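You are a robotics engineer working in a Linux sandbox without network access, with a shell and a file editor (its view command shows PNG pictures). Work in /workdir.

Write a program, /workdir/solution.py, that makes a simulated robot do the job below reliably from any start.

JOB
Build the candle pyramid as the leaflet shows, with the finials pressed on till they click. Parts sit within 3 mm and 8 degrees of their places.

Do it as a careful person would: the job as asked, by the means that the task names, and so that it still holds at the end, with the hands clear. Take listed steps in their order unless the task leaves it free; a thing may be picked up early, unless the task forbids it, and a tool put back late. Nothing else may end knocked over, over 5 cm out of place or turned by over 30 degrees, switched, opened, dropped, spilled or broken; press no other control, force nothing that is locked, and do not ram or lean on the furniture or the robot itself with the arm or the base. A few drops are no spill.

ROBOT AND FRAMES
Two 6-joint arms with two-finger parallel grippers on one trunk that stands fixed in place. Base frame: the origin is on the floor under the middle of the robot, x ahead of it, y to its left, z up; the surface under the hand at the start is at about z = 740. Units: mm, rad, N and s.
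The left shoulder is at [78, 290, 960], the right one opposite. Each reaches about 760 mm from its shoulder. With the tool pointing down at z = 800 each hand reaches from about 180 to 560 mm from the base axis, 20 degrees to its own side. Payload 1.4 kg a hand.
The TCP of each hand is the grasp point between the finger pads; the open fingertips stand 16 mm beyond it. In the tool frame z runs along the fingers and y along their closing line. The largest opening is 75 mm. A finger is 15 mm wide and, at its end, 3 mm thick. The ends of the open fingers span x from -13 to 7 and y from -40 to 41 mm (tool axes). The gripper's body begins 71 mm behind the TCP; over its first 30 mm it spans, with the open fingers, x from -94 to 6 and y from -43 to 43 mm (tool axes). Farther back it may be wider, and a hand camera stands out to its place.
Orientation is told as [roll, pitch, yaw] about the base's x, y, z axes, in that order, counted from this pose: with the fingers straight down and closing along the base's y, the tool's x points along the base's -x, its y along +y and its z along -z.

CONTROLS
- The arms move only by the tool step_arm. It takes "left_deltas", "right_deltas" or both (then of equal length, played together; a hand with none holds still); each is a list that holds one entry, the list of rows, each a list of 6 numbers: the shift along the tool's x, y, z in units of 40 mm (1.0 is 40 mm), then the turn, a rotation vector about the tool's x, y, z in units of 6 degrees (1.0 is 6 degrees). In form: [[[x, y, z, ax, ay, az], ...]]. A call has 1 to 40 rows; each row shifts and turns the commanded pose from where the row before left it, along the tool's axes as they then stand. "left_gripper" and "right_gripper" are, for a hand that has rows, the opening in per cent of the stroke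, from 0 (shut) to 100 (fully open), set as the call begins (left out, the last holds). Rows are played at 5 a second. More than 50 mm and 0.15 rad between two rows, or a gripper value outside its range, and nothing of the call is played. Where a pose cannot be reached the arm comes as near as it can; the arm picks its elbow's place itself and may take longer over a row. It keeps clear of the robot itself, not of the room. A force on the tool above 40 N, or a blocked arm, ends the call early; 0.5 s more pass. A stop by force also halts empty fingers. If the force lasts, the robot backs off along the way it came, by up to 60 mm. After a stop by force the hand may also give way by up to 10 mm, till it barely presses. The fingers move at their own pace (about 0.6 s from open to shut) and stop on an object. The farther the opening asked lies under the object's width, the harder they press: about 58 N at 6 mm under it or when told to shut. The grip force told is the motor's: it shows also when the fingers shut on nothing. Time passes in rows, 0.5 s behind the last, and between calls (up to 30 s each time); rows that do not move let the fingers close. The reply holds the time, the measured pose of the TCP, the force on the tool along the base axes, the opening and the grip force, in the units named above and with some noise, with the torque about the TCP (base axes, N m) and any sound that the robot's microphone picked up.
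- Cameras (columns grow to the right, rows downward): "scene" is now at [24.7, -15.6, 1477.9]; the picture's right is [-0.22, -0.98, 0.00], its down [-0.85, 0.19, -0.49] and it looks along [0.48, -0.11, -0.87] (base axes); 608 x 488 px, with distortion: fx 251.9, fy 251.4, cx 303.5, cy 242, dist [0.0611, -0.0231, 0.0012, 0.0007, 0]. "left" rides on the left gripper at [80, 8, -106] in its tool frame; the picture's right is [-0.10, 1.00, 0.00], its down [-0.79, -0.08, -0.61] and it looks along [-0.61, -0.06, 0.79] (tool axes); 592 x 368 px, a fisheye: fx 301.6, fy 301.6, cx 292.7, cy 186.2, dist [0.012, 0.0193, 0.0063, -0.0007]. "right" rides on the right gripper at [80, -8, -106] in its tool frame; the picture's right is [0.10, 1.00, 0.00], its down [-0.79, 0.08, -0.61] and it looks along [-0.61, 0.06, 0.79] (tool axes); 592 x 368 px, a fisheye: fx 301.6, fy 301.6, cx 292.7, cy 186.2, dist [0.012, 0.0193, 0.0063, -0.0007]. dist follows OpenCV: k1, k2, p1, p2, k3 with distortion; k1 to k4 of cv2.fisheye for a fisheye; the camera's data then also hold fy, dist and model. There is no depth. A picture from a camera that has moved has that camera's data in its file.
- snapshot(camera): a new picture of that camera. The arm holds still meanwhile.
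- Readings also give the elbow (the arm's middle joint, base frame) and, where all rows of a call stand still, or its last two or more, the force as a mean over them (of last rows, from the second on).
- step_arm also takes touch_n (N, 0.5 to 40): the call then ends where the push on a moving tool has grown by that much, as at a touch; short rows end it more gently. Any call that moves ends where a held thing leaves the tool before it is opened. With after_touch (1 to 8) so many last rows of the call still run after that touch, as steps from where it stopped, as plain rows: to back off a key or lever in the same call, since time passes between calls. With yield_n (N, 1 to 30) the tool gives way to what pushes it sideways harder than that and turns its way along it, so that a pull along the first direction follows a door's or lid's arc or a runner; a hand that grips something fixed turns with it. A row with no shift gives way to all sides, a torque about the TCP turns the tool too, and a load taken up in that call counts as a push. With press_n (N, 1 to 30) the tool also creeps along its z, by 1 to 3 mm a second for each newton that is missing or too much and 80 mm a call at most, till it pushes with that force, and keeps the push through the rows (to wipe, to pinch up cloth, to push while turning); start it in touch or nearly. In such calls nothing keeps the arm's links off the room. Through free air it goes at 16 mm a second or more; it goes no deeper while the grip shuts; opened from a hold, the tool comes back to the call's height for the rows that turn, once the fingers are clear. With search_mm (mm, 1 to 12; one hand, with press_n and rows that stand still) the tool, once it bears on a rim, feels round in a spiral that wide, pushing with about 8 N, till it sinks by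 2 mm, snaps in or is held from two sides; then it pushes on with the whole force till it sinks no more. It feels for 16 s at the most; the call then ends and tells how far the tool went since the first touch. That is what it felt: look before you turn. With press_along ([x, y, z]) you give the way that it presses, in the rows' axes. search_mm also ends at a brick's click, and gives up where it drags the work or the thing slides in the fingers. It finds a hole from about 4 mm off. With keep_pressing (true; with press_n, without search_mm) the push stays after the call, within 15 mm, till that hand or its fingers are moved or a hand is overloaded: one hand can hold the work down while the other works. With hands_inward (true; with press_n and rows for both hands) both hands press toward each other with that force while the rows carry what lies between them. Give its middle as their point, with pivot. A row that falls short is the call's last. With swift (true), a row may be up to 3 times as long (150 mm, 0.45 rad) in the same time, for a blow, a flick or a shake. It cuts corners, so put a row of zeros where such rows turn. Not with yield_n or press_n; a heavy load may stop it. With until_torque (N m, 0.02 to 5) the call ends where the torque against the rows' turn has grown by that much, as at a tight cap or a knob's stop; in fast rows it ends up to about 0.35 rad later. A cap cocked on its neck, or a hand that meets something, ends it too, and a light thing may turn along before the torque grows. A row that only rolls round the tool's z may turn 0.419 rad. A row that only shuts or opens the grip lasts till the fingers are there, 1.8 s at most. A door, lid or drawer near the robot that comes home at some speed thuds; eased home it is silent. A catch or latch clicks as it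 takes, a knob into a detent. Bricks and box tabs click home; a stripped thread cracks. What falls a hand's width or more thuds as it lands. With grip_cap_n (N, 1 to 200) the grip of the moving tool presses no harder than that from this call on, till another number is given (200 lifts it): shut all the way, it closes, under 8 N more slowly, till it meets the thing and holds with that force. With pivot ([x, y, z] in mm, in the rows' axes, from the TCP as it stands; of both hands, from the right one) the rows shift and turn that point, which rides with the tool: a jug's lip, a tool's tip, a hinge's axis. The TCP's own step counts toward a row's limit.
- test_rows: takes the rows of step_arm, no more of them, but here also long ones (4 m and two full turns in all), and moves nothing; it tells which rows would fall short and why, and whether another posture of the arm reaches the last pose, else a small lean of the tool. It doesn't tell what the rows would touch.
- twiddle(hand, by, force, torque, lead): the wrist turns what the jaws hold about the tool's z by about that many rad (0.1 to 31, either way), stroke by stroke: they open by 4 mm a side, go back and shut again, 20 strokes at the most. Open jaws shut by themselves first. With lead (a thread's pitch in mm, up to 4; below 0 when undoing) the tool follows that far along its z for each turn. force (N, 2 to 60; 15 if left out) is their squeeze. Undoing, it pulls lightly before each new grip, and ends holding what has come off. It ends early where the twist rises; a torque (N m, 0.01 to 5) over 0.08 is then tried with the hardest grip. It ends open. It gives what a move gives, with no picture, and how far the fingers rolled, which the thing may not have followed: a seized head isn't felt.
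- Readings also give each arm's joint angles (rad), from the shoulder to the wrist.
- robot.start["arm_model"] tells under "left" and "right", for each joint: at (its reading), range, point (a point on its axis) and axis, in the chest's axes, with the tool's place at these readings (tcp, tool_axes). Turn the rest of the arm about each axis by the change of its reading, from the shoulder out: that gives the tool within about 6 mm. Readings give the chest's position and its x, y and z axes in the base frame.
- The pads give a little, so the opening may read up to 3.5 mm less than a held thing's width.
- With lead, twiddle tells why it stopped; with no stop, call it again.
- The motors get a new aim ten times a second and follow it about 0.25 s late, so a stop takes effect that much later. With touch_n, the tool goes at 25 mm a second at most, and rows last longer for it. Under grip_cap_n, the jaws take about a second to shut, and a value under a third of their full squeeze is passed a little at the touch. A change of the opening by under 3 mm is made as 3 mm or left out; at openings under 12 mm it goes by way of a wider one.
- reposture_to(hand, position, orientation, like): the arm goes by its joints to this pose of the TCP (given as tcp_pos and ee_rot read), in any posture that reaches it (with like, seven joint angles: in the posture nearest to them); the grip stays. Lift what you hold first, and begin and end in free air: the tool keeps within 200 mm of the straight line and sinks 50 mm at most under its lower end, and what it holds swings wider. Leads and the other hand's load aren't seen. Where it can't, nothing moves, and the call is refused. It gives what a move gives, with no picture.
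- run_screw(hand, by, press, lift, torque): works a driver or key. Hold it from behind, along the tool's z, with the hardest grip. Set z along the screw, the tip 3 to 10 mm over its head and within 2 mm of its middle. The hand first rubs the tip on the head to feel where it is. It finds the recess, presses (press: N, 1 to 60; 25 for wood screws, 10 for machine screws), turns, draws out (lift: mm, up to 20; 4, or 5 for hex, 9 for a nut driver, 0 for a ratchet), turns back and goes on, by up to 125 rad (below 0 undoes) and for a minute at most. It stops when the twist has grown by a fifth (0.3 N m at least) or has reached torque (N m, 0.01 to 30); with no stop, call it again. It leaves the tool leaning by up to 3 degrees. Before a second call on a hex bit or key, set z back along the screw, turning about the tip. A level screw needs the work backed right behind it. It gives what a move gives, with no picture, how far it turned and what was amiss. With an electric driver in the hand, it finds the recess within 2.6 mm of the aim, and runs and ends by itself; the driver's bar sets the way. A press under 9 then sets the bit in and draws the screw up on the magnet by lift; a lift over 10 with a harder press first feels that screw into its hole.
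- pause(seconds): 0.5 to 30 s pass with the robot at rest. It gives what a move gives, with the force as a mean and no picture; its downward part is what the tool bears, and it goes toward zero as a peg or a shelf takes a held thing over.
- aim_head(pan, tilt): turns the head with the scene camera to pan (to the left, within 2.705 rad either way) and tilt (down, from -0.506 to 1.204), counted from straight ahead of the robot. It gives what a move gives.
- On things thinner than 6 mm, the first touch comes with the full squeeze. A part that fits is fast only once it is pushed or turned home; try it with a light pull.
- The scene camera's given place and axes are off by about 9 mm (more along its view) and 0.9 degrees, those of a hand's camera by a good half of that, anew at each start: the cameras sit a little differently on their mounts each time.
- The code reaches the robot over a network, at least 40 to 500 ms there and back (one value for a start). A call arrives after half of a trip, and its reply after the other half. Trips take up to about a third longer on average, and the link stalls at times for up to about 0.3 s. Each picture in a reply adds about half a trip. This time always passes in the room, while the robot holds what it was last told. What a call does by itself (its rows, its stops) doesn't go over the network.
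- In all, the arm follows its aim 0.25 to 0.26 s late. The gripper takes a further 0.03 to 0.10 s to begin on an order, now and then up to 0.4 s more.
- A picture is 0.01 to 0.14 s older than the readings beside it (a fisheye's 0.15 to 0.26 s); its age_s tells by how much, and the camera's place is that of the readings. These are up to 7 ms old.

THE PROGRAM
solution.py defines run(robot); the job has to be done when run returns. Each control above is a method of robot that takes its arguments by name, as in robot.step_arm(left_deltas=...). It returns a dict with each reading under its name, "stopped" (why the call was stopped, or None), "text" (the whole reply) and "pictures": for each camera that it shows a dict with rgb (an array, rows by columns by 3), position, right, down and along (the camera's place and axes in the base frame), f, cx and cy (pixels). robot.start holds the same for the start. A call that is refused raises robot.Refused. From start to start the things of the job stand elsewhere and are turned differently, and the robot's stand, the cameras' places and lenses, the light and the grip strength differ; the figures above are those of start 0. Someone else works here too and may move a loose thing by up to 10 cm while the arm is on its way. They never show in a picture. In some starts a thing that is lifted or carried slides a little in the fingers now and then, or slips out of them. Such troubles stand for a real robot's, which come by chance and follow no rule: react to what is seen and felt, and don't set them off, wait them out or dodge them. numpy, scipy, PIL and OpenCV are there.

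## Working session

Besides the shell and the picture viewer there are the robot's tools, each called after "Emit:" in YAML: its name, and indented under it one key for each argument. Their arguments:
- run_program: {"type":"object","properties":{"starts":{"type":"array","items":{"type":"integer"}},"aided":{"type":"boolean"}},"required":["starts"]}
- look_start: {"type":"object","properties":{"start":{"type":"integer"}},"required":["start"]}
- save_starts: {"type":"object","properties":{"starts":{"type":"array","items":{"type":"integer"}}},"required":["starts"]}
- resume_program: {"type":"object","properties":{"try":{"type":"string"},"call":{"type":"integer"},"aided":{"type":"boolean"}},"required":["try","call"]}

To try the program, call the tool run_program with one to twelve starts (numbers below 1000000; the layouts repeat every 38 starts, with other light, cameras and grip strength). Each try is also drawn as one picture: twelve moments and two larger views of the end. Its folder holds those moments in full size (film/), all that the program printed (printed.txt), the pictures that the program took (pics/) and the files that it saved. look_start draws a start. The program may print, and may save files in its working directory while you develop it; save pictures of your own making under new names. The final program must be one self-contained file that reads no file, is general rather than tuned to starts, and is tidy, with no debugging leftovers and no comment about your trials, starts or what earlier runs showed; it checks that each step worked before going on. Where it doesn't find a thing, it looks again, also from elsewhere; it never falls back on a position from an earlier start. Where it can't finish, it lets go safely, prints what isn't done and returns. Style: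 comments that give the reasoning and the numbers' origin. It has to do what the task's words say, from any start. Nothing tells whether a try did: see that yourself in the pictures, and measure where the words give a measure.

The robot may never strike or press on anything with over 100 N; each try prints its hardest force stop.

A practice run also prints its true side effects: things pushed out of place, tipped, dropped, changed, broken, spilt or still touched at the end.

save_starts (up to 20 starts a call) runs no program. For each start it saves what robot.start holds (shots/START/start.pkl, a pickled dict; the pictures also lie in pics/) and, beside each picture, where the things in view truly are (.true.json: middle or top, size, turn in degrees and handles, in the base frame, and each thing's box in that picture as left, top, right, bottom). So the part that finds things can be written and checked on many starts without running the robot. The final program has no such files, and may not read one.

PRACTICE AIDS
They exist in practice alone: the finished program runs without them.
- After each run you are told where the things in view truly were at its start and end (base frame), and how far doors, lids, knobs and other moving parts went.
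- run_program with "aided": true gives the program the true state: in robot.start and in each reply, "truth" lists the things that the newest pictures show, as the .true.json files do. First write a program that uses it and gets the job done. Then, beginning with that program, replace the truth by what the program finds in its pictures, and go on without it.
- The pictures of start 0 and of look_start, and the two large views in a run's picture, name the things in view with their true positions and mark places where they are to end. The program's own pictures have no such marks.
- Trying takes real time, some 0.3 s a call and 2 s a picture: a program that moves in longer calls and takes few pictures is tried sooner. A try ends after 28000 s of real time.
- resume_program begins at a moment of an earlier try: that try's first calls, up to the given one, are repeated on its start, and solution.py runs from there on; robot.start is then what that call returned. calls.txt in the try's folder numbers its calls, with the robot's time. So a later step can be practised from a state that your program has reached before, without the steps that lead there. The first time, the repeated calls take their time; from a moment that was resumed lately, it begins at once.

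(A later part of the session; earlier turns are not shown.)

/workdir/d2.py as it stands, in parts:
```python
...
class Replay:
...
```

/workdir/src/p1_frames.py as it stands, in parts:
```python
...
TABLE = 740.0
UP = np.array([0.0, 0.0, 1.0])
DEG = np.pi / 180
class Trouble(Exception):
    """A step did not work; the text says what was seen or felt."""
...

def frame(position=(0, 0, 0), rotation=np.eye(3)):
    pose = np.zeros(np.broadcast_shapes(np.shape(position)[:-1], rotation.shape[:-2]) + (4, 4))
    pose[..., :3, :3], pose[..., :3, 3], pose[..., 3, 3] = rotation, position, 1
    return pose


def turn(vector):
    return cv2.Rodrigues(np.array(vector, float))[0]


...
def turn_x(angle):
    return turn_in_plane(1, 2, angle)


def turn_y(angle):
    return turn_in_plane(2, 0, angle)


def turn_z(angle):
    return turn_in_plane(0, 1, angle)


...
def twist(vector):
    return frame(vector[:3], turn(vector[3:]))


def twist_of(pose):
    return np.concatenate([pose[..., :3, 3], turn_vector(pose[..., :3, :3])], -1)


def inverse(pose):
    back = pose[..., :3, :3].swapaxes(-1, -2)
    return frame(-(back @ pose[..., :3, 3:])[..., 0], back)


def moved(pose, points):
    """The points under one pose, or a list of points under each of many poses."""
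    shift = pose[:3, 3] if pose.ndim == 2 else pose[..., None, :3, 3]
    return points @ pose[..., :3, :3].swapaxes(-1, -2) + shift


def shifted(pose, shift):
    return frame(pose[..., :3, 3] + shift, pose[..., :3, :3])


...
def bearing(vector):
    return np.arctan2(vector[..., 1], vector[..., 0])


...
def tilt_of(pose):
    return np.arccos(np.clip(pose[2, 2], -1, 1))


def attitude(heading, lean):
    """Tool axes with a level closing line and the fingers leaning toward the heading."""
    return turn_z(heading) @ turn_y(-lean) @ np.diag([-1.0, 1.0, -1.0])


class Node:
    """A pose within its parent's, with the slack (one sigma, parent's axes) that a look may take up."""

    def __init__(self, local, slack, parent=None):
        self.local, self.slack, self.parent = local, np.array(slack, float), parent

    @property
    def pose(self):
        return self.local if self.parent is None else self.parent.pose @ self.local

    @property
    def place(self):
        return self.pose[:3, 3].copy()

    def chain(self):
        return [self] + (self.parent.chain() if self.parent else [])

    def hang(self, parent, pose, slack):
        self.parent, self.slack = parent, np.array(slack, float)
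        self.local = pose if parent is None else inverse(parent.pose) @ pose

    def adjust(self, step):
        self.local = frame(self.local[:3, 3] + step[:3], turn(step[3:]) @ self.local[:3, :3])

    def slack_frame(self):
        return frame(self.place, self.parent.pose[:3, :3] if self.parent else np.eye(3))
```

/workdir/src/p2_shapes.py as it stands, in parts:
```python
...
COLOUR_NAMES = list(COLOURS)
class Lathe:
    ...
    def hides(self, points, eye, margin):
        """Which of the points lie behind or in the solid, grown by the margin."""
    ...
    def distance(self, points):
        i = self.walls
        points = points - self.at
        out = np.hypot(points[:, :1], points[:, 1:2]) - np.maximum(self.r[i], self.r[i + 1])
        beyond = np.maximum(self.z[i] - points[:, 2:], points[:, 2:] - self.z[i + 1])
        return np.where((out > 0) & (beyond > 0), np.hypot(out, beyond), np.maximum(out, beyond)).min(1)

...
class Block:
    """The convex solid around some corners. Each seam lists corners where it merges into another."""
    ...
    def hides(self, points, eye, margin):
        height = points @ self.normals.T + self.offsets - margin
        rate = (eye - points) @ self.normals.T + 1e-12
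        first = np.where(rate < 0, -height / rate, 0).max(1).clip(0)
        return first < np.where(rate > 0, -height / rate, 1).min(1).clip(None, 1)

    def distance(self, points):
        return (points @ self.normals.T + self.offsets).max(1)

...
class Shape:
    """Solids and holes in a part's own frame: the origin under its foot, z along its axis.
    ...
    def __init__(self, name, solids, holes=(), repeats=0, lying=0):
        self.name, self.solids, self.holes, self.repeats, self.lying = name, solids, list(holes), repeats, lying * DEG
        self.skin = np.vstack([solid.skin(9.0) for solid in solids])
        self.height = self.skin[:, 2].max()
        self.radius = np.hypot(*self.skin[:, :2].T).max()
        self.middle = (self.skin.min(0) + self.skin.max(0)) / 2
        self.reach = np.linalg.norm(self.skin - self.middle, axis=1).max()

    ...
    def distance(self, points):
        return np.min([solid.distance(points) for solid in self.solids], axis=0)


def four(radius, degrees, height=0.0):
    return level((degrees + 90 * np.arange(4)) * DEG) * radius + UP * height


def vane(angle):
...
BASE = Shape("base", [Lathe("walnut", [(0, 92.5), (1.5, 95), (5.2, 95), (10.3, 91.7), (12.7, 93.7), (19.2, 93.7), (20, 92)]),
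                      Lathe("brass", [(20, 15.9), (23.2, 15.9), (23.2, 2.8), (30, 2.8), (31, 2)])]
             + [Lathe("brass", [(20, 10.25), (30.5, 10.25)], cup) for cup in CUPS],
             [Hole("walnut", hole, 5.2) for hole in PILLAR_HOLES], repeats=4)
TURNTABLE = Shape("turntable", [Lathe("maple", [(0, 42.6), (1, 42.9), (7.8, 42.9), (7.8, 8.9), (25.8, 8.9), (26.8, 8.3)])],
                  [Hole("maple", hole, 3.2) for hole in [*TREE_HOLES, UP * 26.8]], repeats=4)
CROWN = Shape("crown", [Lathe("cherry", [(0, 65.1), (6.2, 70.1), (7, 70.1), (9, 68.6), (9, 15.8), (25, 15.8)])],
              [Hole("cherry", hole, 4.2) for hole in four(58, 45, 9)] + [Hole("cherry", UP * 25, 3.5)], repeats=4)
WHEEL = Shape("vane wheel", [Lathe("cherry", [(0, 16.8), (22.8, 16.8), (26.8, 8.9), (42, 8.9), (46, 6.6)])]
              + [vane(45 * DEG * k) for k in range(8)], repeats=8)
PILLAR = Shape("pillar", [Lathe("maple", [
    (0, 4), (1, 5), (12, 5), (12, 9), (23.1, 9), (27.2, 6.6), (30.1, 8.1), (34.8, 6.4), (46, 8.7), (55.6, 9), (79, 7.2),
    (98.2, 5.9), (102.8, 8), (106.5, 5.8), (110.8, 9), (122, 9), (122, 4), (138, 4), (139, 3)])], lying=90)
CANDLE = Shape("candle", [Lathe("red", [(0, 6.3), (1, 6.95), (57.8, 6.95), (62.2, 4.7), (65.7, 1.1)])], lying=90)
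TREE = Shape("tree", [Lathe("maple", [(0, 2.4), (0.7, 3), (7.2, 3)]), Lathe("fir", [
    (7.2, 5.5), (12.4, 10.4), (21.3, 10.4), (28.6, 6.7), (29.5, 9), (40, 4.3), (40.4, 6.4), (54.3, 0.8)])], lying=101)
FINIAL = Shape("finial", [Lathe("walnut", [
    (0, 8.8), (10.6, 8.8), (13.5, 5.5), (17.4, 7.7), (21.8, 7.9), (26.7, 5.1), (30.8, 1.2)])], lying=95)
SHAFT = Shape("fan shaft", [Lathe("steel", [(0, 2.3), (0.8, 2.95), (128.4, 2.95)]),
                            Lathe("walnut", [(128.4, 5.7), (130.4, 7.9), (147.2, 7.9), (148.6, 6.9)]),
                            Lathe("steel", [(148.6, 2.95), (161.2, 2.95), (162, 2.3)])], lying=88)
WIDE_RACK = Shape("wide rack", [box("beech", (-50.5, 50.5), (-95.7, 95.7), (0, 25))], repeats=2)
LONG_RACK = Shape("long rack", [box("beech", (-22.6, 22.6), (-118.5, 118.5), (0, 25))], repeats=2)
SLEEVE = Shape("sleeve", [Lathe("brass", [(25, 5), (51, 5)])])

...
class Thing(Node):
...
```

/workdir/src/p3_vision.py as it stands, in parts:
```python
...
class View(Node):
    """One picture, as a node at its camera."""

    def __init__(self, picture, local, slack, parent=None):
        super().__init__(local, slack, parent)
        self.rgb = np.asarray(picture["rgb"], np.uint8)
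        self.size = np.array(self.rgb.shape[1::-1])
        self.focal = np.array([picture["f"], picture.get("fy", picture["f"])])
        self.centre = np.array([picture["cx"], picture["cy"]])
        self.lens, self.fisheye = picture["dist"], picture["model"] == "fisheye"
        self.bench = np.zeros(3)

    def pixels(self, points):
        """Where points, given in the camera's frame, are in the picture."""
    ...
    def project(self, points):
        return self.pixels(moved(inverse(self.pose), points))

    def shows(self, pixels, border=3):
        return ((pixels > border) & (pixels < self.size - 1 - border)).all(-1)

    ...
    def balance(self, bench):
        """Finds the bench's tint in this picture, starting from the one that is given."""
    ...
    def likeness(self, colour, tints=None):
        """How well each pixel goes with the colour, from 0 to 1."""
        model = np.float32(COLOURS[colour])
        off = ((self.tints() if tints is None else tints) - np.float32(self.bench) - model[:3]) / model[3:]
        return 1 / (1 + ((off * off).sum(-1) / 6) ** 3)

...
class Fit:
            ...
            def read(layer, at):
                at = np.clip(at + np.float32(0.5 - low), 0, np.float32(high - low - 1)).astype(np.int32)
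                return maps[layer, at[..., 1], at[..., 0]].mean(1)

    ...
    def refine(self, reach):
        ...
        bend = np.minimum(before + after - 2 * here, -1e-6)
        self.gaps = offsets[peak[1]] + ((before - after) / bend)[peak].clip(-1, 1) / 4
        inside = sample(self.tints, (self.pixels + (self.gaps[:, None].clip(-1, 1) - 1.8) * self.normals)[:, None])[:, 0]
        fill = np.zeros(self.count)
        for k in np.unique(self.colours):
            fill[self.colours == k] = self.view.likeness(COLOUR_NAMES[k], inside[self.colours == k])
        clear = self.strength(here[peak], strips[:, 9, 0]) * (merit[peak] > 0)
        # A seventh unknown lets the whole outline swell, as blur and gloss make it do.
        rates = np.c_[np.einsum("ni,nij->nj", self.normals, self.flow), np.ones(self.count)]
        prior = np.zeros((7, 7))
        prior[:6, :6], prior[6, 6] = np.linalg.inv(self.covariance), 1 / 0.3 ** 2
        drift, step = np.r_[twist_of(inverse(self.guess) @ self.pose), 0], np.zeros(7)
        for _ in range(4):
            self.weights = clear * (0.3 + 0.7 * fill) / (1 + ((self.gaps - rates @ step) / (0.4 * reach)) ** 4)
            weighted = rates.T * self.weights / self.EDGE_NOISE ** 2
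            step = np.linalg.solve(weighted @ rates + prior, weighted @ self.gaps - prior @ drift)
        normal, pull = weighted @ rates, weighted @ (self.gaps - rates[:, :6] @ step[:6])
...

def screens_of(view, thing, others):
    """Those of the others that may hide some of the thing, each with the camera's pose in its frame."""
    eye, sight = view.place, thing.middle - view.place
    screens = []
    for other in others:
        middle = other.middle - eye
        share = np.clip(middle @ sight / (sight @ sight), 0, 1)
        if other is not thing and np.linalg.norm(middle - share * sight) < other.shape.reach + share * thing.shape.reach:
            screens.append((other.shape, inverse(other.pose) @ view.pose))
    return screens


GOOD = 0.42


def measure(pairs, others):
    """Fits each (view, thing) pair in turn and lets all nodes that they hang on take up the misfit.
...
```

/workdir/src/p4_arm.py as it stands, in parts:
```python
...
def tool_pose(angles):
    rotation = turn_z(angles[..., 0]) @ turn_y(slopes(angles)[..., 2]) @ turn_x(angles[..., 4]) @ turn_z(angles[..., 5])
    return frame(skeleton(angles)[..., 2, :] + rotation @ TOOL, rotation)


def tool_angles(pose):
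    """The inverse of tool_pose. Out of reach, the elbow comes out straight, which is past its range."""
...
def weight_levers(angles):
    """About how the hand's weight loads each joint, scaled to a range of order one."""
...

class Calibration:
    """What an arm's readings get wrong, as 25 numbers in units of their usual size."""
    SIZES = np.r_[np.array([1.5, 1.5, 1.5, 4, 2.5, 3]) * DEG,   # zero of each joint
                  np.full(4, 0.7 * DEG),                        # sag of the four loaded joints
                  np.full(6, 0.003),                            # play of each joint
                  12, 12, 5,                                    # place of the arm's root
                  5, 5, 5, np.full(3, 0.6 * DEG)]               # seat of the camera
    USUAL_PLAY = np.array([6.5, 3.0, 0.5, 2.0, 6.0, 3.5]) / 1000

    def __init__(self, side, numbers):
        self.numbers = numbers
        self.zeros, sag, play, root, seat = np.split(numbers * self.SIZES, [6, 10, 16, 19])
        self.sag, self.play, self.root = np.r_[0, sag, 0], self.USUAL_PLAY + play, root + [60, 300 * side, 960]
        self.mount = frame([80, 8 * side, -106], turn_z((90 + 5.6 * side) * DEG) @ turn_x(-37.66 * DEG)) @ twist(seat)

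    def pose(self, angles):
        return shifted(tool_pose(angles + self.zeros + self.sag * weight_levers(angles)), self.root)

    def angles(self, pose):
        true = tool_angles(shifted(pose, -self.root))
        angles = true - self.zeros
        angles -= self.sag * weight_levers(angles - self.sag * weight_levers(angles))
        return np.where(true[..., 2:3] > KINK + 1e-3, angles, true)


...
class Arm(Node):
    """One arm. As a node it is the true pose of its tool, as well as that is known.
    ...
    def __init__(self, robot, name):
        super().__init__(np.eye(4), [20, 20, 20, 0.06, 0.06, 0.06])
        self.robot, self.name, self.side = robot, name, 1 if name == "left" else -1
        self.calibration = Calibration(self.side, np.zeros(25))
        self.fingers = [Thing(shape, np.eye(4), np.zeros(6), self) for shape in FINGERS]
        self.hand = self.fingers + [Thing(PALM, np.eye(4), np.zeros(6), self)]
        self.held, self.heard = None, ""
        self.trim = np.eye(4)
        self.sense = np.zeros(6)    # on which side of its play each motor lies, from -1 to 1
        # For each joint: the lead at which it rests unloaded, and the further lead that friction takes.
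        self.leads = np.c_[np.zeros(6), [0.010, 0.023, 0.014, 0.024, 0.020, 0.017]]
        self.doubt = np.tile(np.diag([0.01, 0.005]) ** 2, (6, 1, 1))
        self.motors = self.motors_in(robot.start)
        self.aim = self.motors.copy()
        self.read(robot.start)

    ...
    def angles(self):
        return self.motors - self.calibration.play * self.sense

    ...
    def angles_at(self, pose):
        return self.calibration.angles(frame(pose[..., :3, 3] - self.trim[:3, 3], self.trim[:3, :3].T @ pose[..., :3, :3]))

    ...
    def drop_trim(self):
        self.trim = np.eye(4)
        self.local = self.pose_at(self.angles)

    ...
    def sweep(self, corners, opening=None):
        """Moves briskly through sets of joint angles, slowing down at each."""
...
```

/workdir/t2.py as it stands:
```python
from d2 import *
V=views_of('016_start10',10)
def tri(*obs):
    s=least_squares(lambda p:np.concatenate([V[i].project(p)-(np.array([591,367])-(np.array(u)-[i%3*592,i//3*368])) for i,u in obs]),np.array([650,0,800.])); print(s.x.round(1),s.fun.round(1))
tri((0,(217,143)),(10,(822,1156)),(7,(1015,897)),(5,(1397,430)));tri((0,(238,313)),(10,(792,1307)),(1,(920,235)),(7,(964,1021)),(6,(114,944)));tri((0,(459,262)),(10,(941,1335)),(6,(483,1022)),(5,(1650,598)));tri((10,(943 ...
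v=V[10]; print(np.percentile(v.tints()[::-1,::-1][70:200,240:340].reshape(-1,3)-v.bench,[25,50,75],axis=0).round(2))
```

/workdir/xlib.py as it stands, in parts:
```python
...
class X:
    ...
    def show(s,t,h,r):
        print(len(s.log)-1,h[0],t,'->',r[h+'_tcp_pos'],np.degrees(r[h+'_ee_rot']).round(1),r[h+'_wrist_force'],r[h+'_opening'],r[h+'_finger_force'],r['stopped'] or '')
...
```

```bash
cd /workdir && sed -i 's/^tri((0,(217.*/tri((0,(217,143)),(7,(1015,897)),(10,(730,1157)));tri((0,(238,313)),(1,(920,235)),(7,(964,1021)),(6,(114,944)))/' t2.py && python t2.py | head -2
python - <<'E'
s=open('/workdir/src/p3_vision.py').read()
s=s.replace('''    """One picture, as a node at its camera."""

    def __init__(self, picture, local, slack, parent=None):''','''    """One picture, as a node at its camera. Its screens are the hands, as they stood at the time."""

    def __init__(self, picture, local, slack, parent=None):''')
s=s.replace('''        self.bench = np.zeros(3)

''','''        self.bench, self.screens = np.array([-0.14, -0.17, 4.35]), []

    def screen_with(self, things):
        self.screens = [Thing(thing.shape, inverse(self.pose) @ thing.pose, FIXED, self) for thing in things]

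    def clear_of(self, things):
        """A mask of the pixels that none of the things covers."""
        mask = np.ones(self.rgb.shape[:2], np.uint8)
        for thing in things:
            pose = inverse(self.pose) @ thing.pose
            for points in thing.shape.skins:
                points = moved(pose, points)
                if (points[:, 2] > 0).sum() > 2:
                    cv2.fillConvexPoly(mask, cv2.convexHull(np.int32(self.pixels(points[points[:, 2] > 0]) + 0.5)), 0)
        return cv2.erode(mask, np.ones((5, 5)), borderValue=0)

''')
s=s.replace('''def screens_of(view, thing, others):
    """Those of the others that may hide some of the thing, each with the camera's pose in its frame."""
    eye, sight = view.place, thing.middle - view.place
    screens = []
    for other in others:''','''def screens_of(view, thing, others):
    """What may hide some of the thing, each shape with the camera's pose in its frame."""
    eye, sight = view.place, thing.middle - view.place
    screens = []
    for other in others + view.screens:''')
s+='''GRID_STEP = 4.0
GRID = np.stack(np.meshgrid(np.arange(120, 900, GRID_STEP), np.arange(-520, 580, GRID_STEP), TABLE, indexing="ij"), -1)[:, :, 0]


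def probes(shape, pose):
    """Points in a posed shape and points beside it, as rows of (point, number of its colour, weight)."""
    random = np.random.default_rng(0)
    points = random.uniform(shape.skin.min(0), shape.skin.max(0), (1500, 3))
    depths = np.array([solid.distance(points) for solid in shape.solids])
    within = np.flatnonzero(depths.min(0) < 0)[:40]
    colours = np.array([COLOUR_NAMES.index(solid.colour) for solid in shape.solids])[depths.argmin(0)[within]]
    inside, skin = moved(pose, points[within]), moved(pose, shape.skin)
    around = random.uniform(skin.min(0) - 16, skin.max(0) + 16, (600, 3))[:, :2]
    around = around[np.abs(cKDTree(skin[:, :2]).query(around)[0] - 13) < 3][:40]
    nearest = cKDTree(inside[:, :2]).query(around, 8)[1][np.arange(len(around)), np.arange(len(around)) % 8]
    return np.r_[np.c_[inside, colours, np.full(len(inside), 1 / len(inside))],
                 np.c_[around, inside[nearest, 2], colours[nearest], np.full(len(around), -1 / len(around))]]


class Evidence:
    """How well several pictures agree on a colour in the space over the bench, known things left out."""

    def __init__(self, views, known):
        self.views, self.layers, self.likenesses = views, {}, {}
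        self.masks = [np.float32(view.clear_of(view.screens + known)) for view in views]

    def slices(self, colour, height):
        """For each picture, over the grid at that height: the likeness where it is seen, and whether it is."""
        if colour not in self.likenesses:
            self.likenesses[colour] = [cv2.merge([view.likeness(colour) * mask, mask])
                                       for view, mask in zip(self.views, self.masks)]
        return np.array([cv2.remap(image, np.float32(view.project(GRID + UP * height)), None, cv2.INTER_LINEAR)
                         for view, image in zip(self.views, self.likenesses[colour])])

    def layer(self, colour, height):
        if (colour, height) not in self.layers:
            total = self.slices(colour, height).sum(0)
            self.layers[colour, height] = total[..., 0] / (total[..., 1] + 0.1 * len(self.views))
        return self.layers[colour, height]

    def likely_poses(self, shape, rests):
        """The places where the colours go best with the shape in one of its resting poses, best first."""
        poses, scores = [], []
        for rest in rests:
            period = 360 if tilt_of(rest) > 0.1 else 360 // shape.repeats if shape.repeats == 2 else 1
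            rows = probes(shape, rest)
            for rotation in turn_z(np.arange(0, period, 30 if shape.reach < 45 else 10) * DEG):
                cells = np.round(rows[:, :3] @ rotation.T / GRID_STEP).astype(int)[:, :2]
                poses.append(frame(rotation=rotation) @ rest)
                scores.append(sum(np.float32(weight) * np.roll(self.layer(COLOUR_NAMES[int(colour)], 10 * max(round(z / 10), 1) - 1),
                                                   -cell, (0, 1)) for cell, (z, colour, weight) in zip(cells, rows[:, 2:])))
        best, which = np.max(scores, 0), np.argmax(scores, 0)
        peaks = np.argwhere((best == ndimage.maximum_filter(best, 7)) & (best > max(0.1, 0.3 * best.max())))
        return [(best[i, j], shifted(poses[which[i, j]], GRID[i, j])) for i, j in sorted(peaks, key=lambda at: -best[tuple(at)])]


'''
open('/workdir/src/p3_vision.py','w').write(s)
s=open('/workdir/src/p2_shapes.py').read()
s=s.replace('''        self.skin = np.vstack([solid.skin(9.0) for solid in solids])
''','''        self.skins = [solid.skin(9.0) for solid in solids]
        self.skin = np.vstack(self.skins)
''')
s=s.replace('''        return np.min([solid.distance(points) for solid in self.solids], axis=0)
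''','''        return np.min([solid.distance(points) for solid in self.solids], axis=0)

    def resting(self, tilt=0.0, height=0.0):
        """Its pose at that tilt on a level face, with its middle over the origin."""
        rotation = turn_y(tilt)
        return frame([-(rotation @ self.middle)[0], 0, height - (self.skin @ rotation[2]).min()], rotation)
''')
s=s.replace('''SLEEVE = ''','''LEAFLET = Shape("leaflet", [Block("paper", [(x + back, y, z) for x, z in ((0, 0), (124, 270)) for y in (-210, 210)
                                            for back in (0, 3)])], repeats=1)
SLEEVE = ''')
open('/workdir/src/p2_shapes.py','w').write(s)
s=open('/workdir/src/p1_frames.py').read()
s=s.replace('''class Node:''','''def slack(across, up, tilt, spin):
    """One sigma of a pose: level and upright shift in mm, tilt and spin in degrees."""
    return np.array([across, across, up, tilt * DEG, tilt * DEG, spin * DEG])


FIXED = np.zeros(6)


class Node:''')
open('/workdir/src/p1_frames.py','w').write(s)
E
```

```text
[ 735.   132.4 1009.4] [  0.3  10.1   7.4   2.3  -8.4 -15.7]
[622.5 125.5 743.2] [ -4.    3.3   4.7   2.6  -0.6 -13.    4.3   3.2]
```

```bash
cd /workdir && sed -i 's/^def slack(across/def sigmas(across/' src/p1_frames.py && sed -i 's/(124, 270)/(111, 275)/' src/p2_shapes.py && python - <<'E'
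s=open('/workdir/src/p3_vision.py').read()
s=s.replace('''GOOD = 0.42
''','''def visible(view, thing, others):
    """The share of the thing that the view should show."""
    points = thing.shape.skin[::len(thing.shape.skin) // 30 + 1]
    points = moved(inverse(view.pose) @ thing.pose, points)
    seen = view.shows(view.pixels(points), 6)
    for shape, into in screens_of(view, thing, others) if seen.any() else ():
        seen &= ~shape.hides(moved(into, points), into[:3, 3], -0.5)
    return seen.mean()


GOOD = 0.42
''')
open('/workdir/src/p3_vision.py','w').write(s)
s=open('/workdir/src/p4_arm.py').read()
a=s.index('class Calibration'); b=s.index('    def angles(self, pose)')
s=s[:a]+'''class Calibration:
    """What an arm's readings get wrong, as numbers in units of their usual size."""
    SIZES = np.r_[np.array([1.5, 1.5, 1.5, 4, 2.5, 3]) * DEG,   # zero of each joint
                  np.full(4, 0.7 * DEG),                        # sag of the four loaded joints
                  np.full(6, 0.002),                            # play of each joint
                  12, 12, 5,                                    # place of the arm's root
                  sigmas(1, 3, 0.25, 0.1)]                      # the tool, where its camera sees it
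    USUAL_PLAY = np.array([6.5, 3.0, 0.5, 2.0, 6.0, 3.5]) / 1000

    def __init__(self, side, numbers):
        self.numbers = numbers
        self.zeros, sag, play, root, seat = np.split(numbers * self.SIZES, [6, 10, 16, 19])
        self.sag, self.play = np.r_[0, sag, 0], self.USUAL_PLAY + play
        self.root, self.seat = root + [60, 300 * side, 960], twist(seat)

    def pose(self, angles):
        return shifted(tool_pose(angles + self.zeros + self.sag * weight_levers(angles)), self.root) @ self.seat

'''+s[b:]
s=s.replace("tool_angles(shifted(pose, -self.root))","tool_angles(shifted(pose @ inverse(self.seat), -self.root))")
s=s.replace('''        self.fingers = [''','''        # The camera's nominal seat, as the robot's description gives it.
        self.mount = frame([80, 8 * self.side, -106], turn_z((90 + 5.6 * self.side) * DEG) @ turn_x(-37.66 * DEG))
        self.fingers = [''').replace("np.eye(4), np.zeros(6), self","np.eye(4), FIXED, self").replace("[20, 20, 20, 0.06, 0.06, 0.06]","sigmas(2.5, 2, 0.3, 0.3)")
open('/workdir/src/p4_arm.py','w').write(s)
E
cat > src/p5_survey.py <<'E'
# ---------------------------------------------------------------- survey

# Looks for either hand: x, y to its own side, z, then in degrees the heading toward the middle,
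# the lean and a sideways tilt. They cover the bench, turn every joint both ways, and stay
# 80 mm over the tallest part, more than an arm is off before it is calibrated.
SURVEY = [(230, 330, 990, 0, -7, 0), (430, 330, 1010, -10, 8, 0), (520, 230, 1000, 60, 30, -15),
          (420, 230, 1000, 95, 6, 0), (400, 60, 1000, 85, 12, -10), (420, 60, 1010, 10, 10, 10),
          (235, 70, 990, 0, -7, 0), (380, 110, 1000, -65, 5, 15), (330, 220, 980, 40, 35, 0)]
PARKED = np.array([0.7, 0.1, 1.65, 1.2, 0, 0])
STANDING = sigmas(1.5, 0.2, 0.2, 2)


class Shot:
    """A hand's picture with the readings beside it and the fits of the things that it shows."""

    def __init__(self, arm, picture):
        self.arm, self.motors, self.sense, self.fits = arm, arm.motors, arm.sense, {}
        self.view = View(picture, arm.mount, FIXED, arm)
        self.view.balance(self.view.bench)

    def place_view(self, slack):
        calibration = self.arm.calibration
        self.view.hang(None, calibration.pose(self.motors - calibration.play * self.sense) @ self.arm.mount, slack)


def find_mount(arm, shots):
    """Finds how the camera sits on the hand, from the fingers in its pictures."""
    camera = Node(arm.mount, sigmas(4, 4, 0.6, 0.6), arm)
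    for shot in shots:
        shot.view.hang(camera, camera.pose, FIXED)
    for _ in range(2):
        fits = measure([(shot.view, finger) for shot in shots[::-2] for finger in arm.fingers], arm.hand)
        camera.slack = sigmas(1, 1, 0.3, 0.3)
    if np.median([fit.quality for fit in fits]) < GOOD:
        raise Trouble(f"the {arm.name} camera does not show its fingers")
    arm.mount = camera.local
    for shot in shots:
        shot.view.screen_with(arm.hand)


def calibrate(shots):
    """Finds the arms' errors and the things' places on the bench that best explain all fits."""
    rows = [(shot, thing, fit) for shot in shots for thing, fit in shot.fits.items()]
    arms = list(dict.fromkeys(shot.arm for shot, _, _ in rows))
    things = list(dict.fromkeys(thing for _, thing, _ in rows))
    of_arm = np.array([arms.index(shot.arm) for shot, _, _ in rows])
    of_thing = [things.index(thing) for _, thing, _ in rows]
    motors, sense = np.array([(shot.motors, shot.sense) for shot, _, _ in rows]).swapaxes(0, 1)
    unseen = inverse(np.array([shot.arm.mount @ fit.pose for shot, _, fit in rows]))
    strengths, axes = np.linalg.eigh([fit.information for _, _, fit in rows])
    weights = axes * np.sqrt(strengths.clip(0))[:, None]
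    before, size = np.array([thing.pose for thing in things]), len(Calibration.SIZES)

    def unpacked(numbers):
        steps = numbers[size * len(arms):].reshape(-1, 3) * [20, 20, 0.3]
        return ([Calibration(arm.side, numbers[size * k:size * (k + 1)]) for k, arm in enumerate(arms)],
                frame(before[:, :3, 3] + steps * [1, 1, 0], turn_z(steps[:, 2]) @ before[:, :3, :3]))

    def misfits(numbers, trust):
        calibrations, poses = unpacked(numbers)
        tools = np.array([each.pose(motors - each.play * sense) for each in calibrations])[of_arm, range(len(rows))]
        errors = np.einsum("ni,nij->nj", twist_of(unseen @ inverse(tools) @ poses[of_thing]), weights)
        return np.r_[(errors * trust).ravel(), numbers]

    numbers, trust = np.concatenate([arm.calibration.numbers for arm in arms] + [np.zeros(3 * len(things))]), 0.1
    for _ in range(3):
        numbers = least_squares(misfits, numbers, args=(trust,), max_nfev=3, x_scale=10.0).x
        errors = misfits(numbers, 1.0)[:6 * len(rows)].reshape(-1, 6)
        # An arm repeats itself less well than a fit does, and a fit that is far off is a wrong one.
        trust = 0.4 / np.sqrt(1 + (errors ** 2).sum(1, keepdims=True) / 12 ** 2)
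    calibrations, poses = unpacked(numbers)
    for arm, calibration in zip(arms, calibrations):
        arm.calibration = calibration
        arm.drop_trim()
    for thing, pose in zip(things, poses):
        thing.hang(None, pose, STANDING)
    return np.linalg.norm(errors, axis=1)


class Bench:
    """What is known of the bench: the arms, the things on it and the pictures taken of it."""

    def __init__(self, robot):
        self.robot, self.arms = robot, [Arm(robot, "left"), Arm(robot, "right")]
        self.things, self.views = [], []

    def all(self, shape):
        return [thing for thing in self.things if thing.shape is shape]

    def picture(self, camera):
        return self.robot.snapshot(camera=camera)["pictures"][camera]

    def head_view(self):
        picture = self.picture("scene")
        axes = Rotation.from_matrix(np.transpose([picture["right"], picture["down"], picture["along"]]))
        view = View(picture, frame(picture["position"], axes.as_matrix()), sigmas(0.1, 6, 0.1, 0.1))
        view.balance(view.bench)
        return view

    def shoot(self, arm):
        # The pause lets the arm settle, since a picture is older than the readings.
        arm.read(self.robot.pause(seconds=0.5))
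        return Shot(arm, self.picture(arm.name))

    def survey(self):
        for arm in self.arms:
            arm.sweep([PARKED * [arm.side, 1, 1, 1, 1, 1]], 75)
        self.robot.aim_head(pan=0.0, tilt=1.05)
        overview = self.head_view()
        for shape in (BASE, CROWN, WHEEL, TURNTABLE, LONG_RACK, WIDE_RACK):
            self.find(shape, 1, [overview], [shape.resting()])
        shots = []
        for arm in self.arms:
            own = []
            for x, y, z, *degrees in SURVEY:
                heading, lean, tilt = np.array(degrees) * DEG * [-arm.side, 1, arm.side]
                arm.sweep([arm.angles_at(frame([x, y * arm.side, z], attitude(heading, lean) @ turn_x(tilt)))])
                own.append(self.shoot(arm))
            find_mount(arm, own)
            for shot in own:
                shot.place_view(FIXED)
            own.sort(key=lambda shot: -visible(shot.view, self.things[0], []))
            for shot in own:
                known = sum(len(other.fits) > 1 for other in own)
                self.sight(shot, sigmas(16, 10, 3, 2.5) / (1 + known), sigmas(4, 0.1, 0.1, 8) / (1 + known))
                if len(shot.fits) > 1 and known < 4:
                    calibrate(shots + own)
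            shots += own
            calibrate(shots)
        for shot in shots:
            self.sight(shot, sigmas(2, 2, 0.3, 0.3), STANDING)
        self.errors = calibrate(shots)
        for shot in shots:
            shot.place_view(sigmas(0.7, 0.7, 0.1, 0.1))
        self.views, self.shots = [shot.view for shot in shots], shots
        self.find(LEAFLET, 1, self.views, [LEAFLET.resting()])
        # The racks' holes leave these feet so high over the bench.
        for shape, count, height in ((CANDLE, 4, 4), (PILLAR, 4, 13), (SHAFT, 1, 4)):
            self.find(shape, count, self.views, [shape.resting(0, height)])
        for shape in (TREE, FINIAL):
            self.find(shape, 4, self.views, [shape.resting(), shape.resting(shape.lying)])

    def sight(self, shot, view_slack, thing_slack):
        """Fits the things in one of the survey's pictures. Their places are left to the calibration."""
        shot.place_view(view_slack)
        doubles = {thing: Thing(thing.shape, thing.pose, thing_slack) for thing in self.things
                   if visible(shot.view, thing, []) > 0.45}
        fits = measure([(shot.view, double) for double in doubles.values()], list(doubles.values()))
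        shot.fits = {thing: fit for thing, fit in zip(doubles, fits) if fit.quality > GOOD}

    def find(self, shape, count, views, rests):
        """Looks for more things of that shape in the views, and adds the best of them."""
        found = []
        for score, pose in Evidence(views, self.things).likely_poses(shape, rests)[:count + 2]:
            thing = Thing(shape, pose, FIXED)
            merits = [visible(view, thing, self.things) ** 2 / np.linalg.norm(view.place - thing.middle) for view in views]
            best = [views[k] for k in np.argsort(merits)[:-6:-1] if merits[k] > 0.2 * max(merits)]
            if best:
                pose = max((self.try_pose(shape, guess, best[:2], 1.0) for guess in guesses(shape, pose, rests)),
                           key=lambda trial: trial[0])[1]
                found.append((*self.try_pose(shape, pose, best, 0.4), score))
        self.report(shape, found)
        added = []
        for quality, pose, score in sorted(found, key=lambda trial: -trial[0] - trial[2]):
            thing = Thing(shape, pose, STANDING)
            if quality > GOOD and len(added) < count and all(np.linalg.norm(thing.middle - other.middle) > 14 for other in added):
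                added.append(thing)
        self.things += added
        return added

    def try_pose(self, shape, pose, views, doubt):
        """Fits the shape near the pose in the views; gives the mean quality and the fitted pose."""
        thing, before = Thing(shape, pose, doubt * sigmas(5, 0.3, 0.5, 15 if shape.reach < 110 else 5)), [view.local for view in views]
        fits = measure([(view, thing) for view in views], self.things)
        for view, local in zip(views, before):
            view.local = local
        return np.mean([fit.quality for fit in fits]), thing.pose

    def report(self, shape, found):
        pass


def guesses(shape, pose, rests):
    """The poses to try at a place that the colours point to, since they say little about the turn."""
    middle = moved(pose, shape.middle) * [1, 1, 0] + UP * TABLE
    if shape.reach < 35:
        return [frame(middle, turn_z(spin * DEG)) @ rest for rest in rests for spin in range(0, 360 if tilt_of(rest) else 1, 45)]
    spins = [0, 180] if tilt_of(pose) else np.arange(3) * 120 / shape.repeats if shape.repeats > 2 else [0]
    return [frame(middle, turn_z(spin * DEG)) @ shifted(pose, -middle) for spin in spins]


E
cat > t4.py <<'E'
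from d2 import *
np.set_printoptions(precision=1,suppress=True,linewidth=250)
for run in sys.argv[1:]:
    r=Replay(run); b=Bench(r); t0=time.time(); out=[]
    Bench.report=lambda s,sh,f: out.append(sh.name[:5]+' '+','.join('%d/%d'%(q*100,sc*100) for q,p,sc in f))
    b.survey(); T=[t for n,k,x in r.L[1:] for t in x.get('truth') or []]; worst={}
    for t in b.things:
        c=[np.linalg.norm((t.middle-x['centre'])[:2]) for x in T if t.shape.name.split()[-1] in x['name']]
        if c: worst[t.shape.name[:4]]=max(worst.get(t.shape.name[:4],0),round(float(min(c)),1))
    print(run,'%.0fs'%(time.time()-t0),len(b.errors),np.percentile(b.errors,[50,90,100]),' '.join(out)); print('    ',list(worst.values()),[(*t.middle[:2].round().astype(int).tolist(),round(bearing(t.pose[:3,2])/DEG) if tilt_of(t.pose)>1 else 'up') for t in b.all(FINIAL)])
    pickle.dump(dict(things=[(t.shape.name,t.pose) for t in b.things],cal=[(a.calibration.numbers,a.mount) for a in b.arms],views=[v.pose for v in b.views]),open('/workdir/tmp/survey_%s.pkl'%run.split('start')[1],'wb'))
    if len(sys.argv)<3:
        for a in b.arms: c=a.calibration; print(c.zeros/DEG,c.sag/DEG,c.play*1000,c.root,twist_of(c.seat)*[1,1,1,57,57,57])
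E
python t4.py 017_start2
```

```text
017_start2 22s 73 [ 3.6  9.5 14.1] base 66/71,16/35,19/35 crown 89/89,21/37,15/34 vane  89/67,20/40,21/37 turnt 89/89,24/49,27/46 long  95/78,94/70,60/68 wide  44/62,80/61,10/60 leafl 48/36,75/32,62/30 candl 89/16 pilla 67/31,28/25,71/23,16/22,75/21,75/21 fan s 57/32,19/26,21/25 tree 59/63,63/62,61/50,58/48 finia 68/72,79/57,80/53,73/51,35/46,42/42
     [2.9, 4.8, 2.7, 3.6, 0.8, 1.5, 2.7, 4.1] [(719, -150, 174), (356, -144, 73), (352, -186, 27), (353, -401, 120)]
[ 0.3 -0.6  1.2 -1.2  2.   2. ] [0.  1.3 0.2 0.5 0.7 0. ] [ 3.2 -0.2  0.5 -0.   0.5  2. ] [ 60.4 304.2 962. ] [-2.8 -0.7 -3.4 -0.2  0.3  0. ]
[-0.4 -0.3  0.3  0.7 -0.9  4.7] [ 0.   0.5  0.1  0.9 -0.4  0. ] [3.3 1.3 1.5 1.2 3.6 1.8] [  60.8 -304.6  961.9] [ 0.3 -0.2 -0.3  0.2 -0.1  0. ]
```

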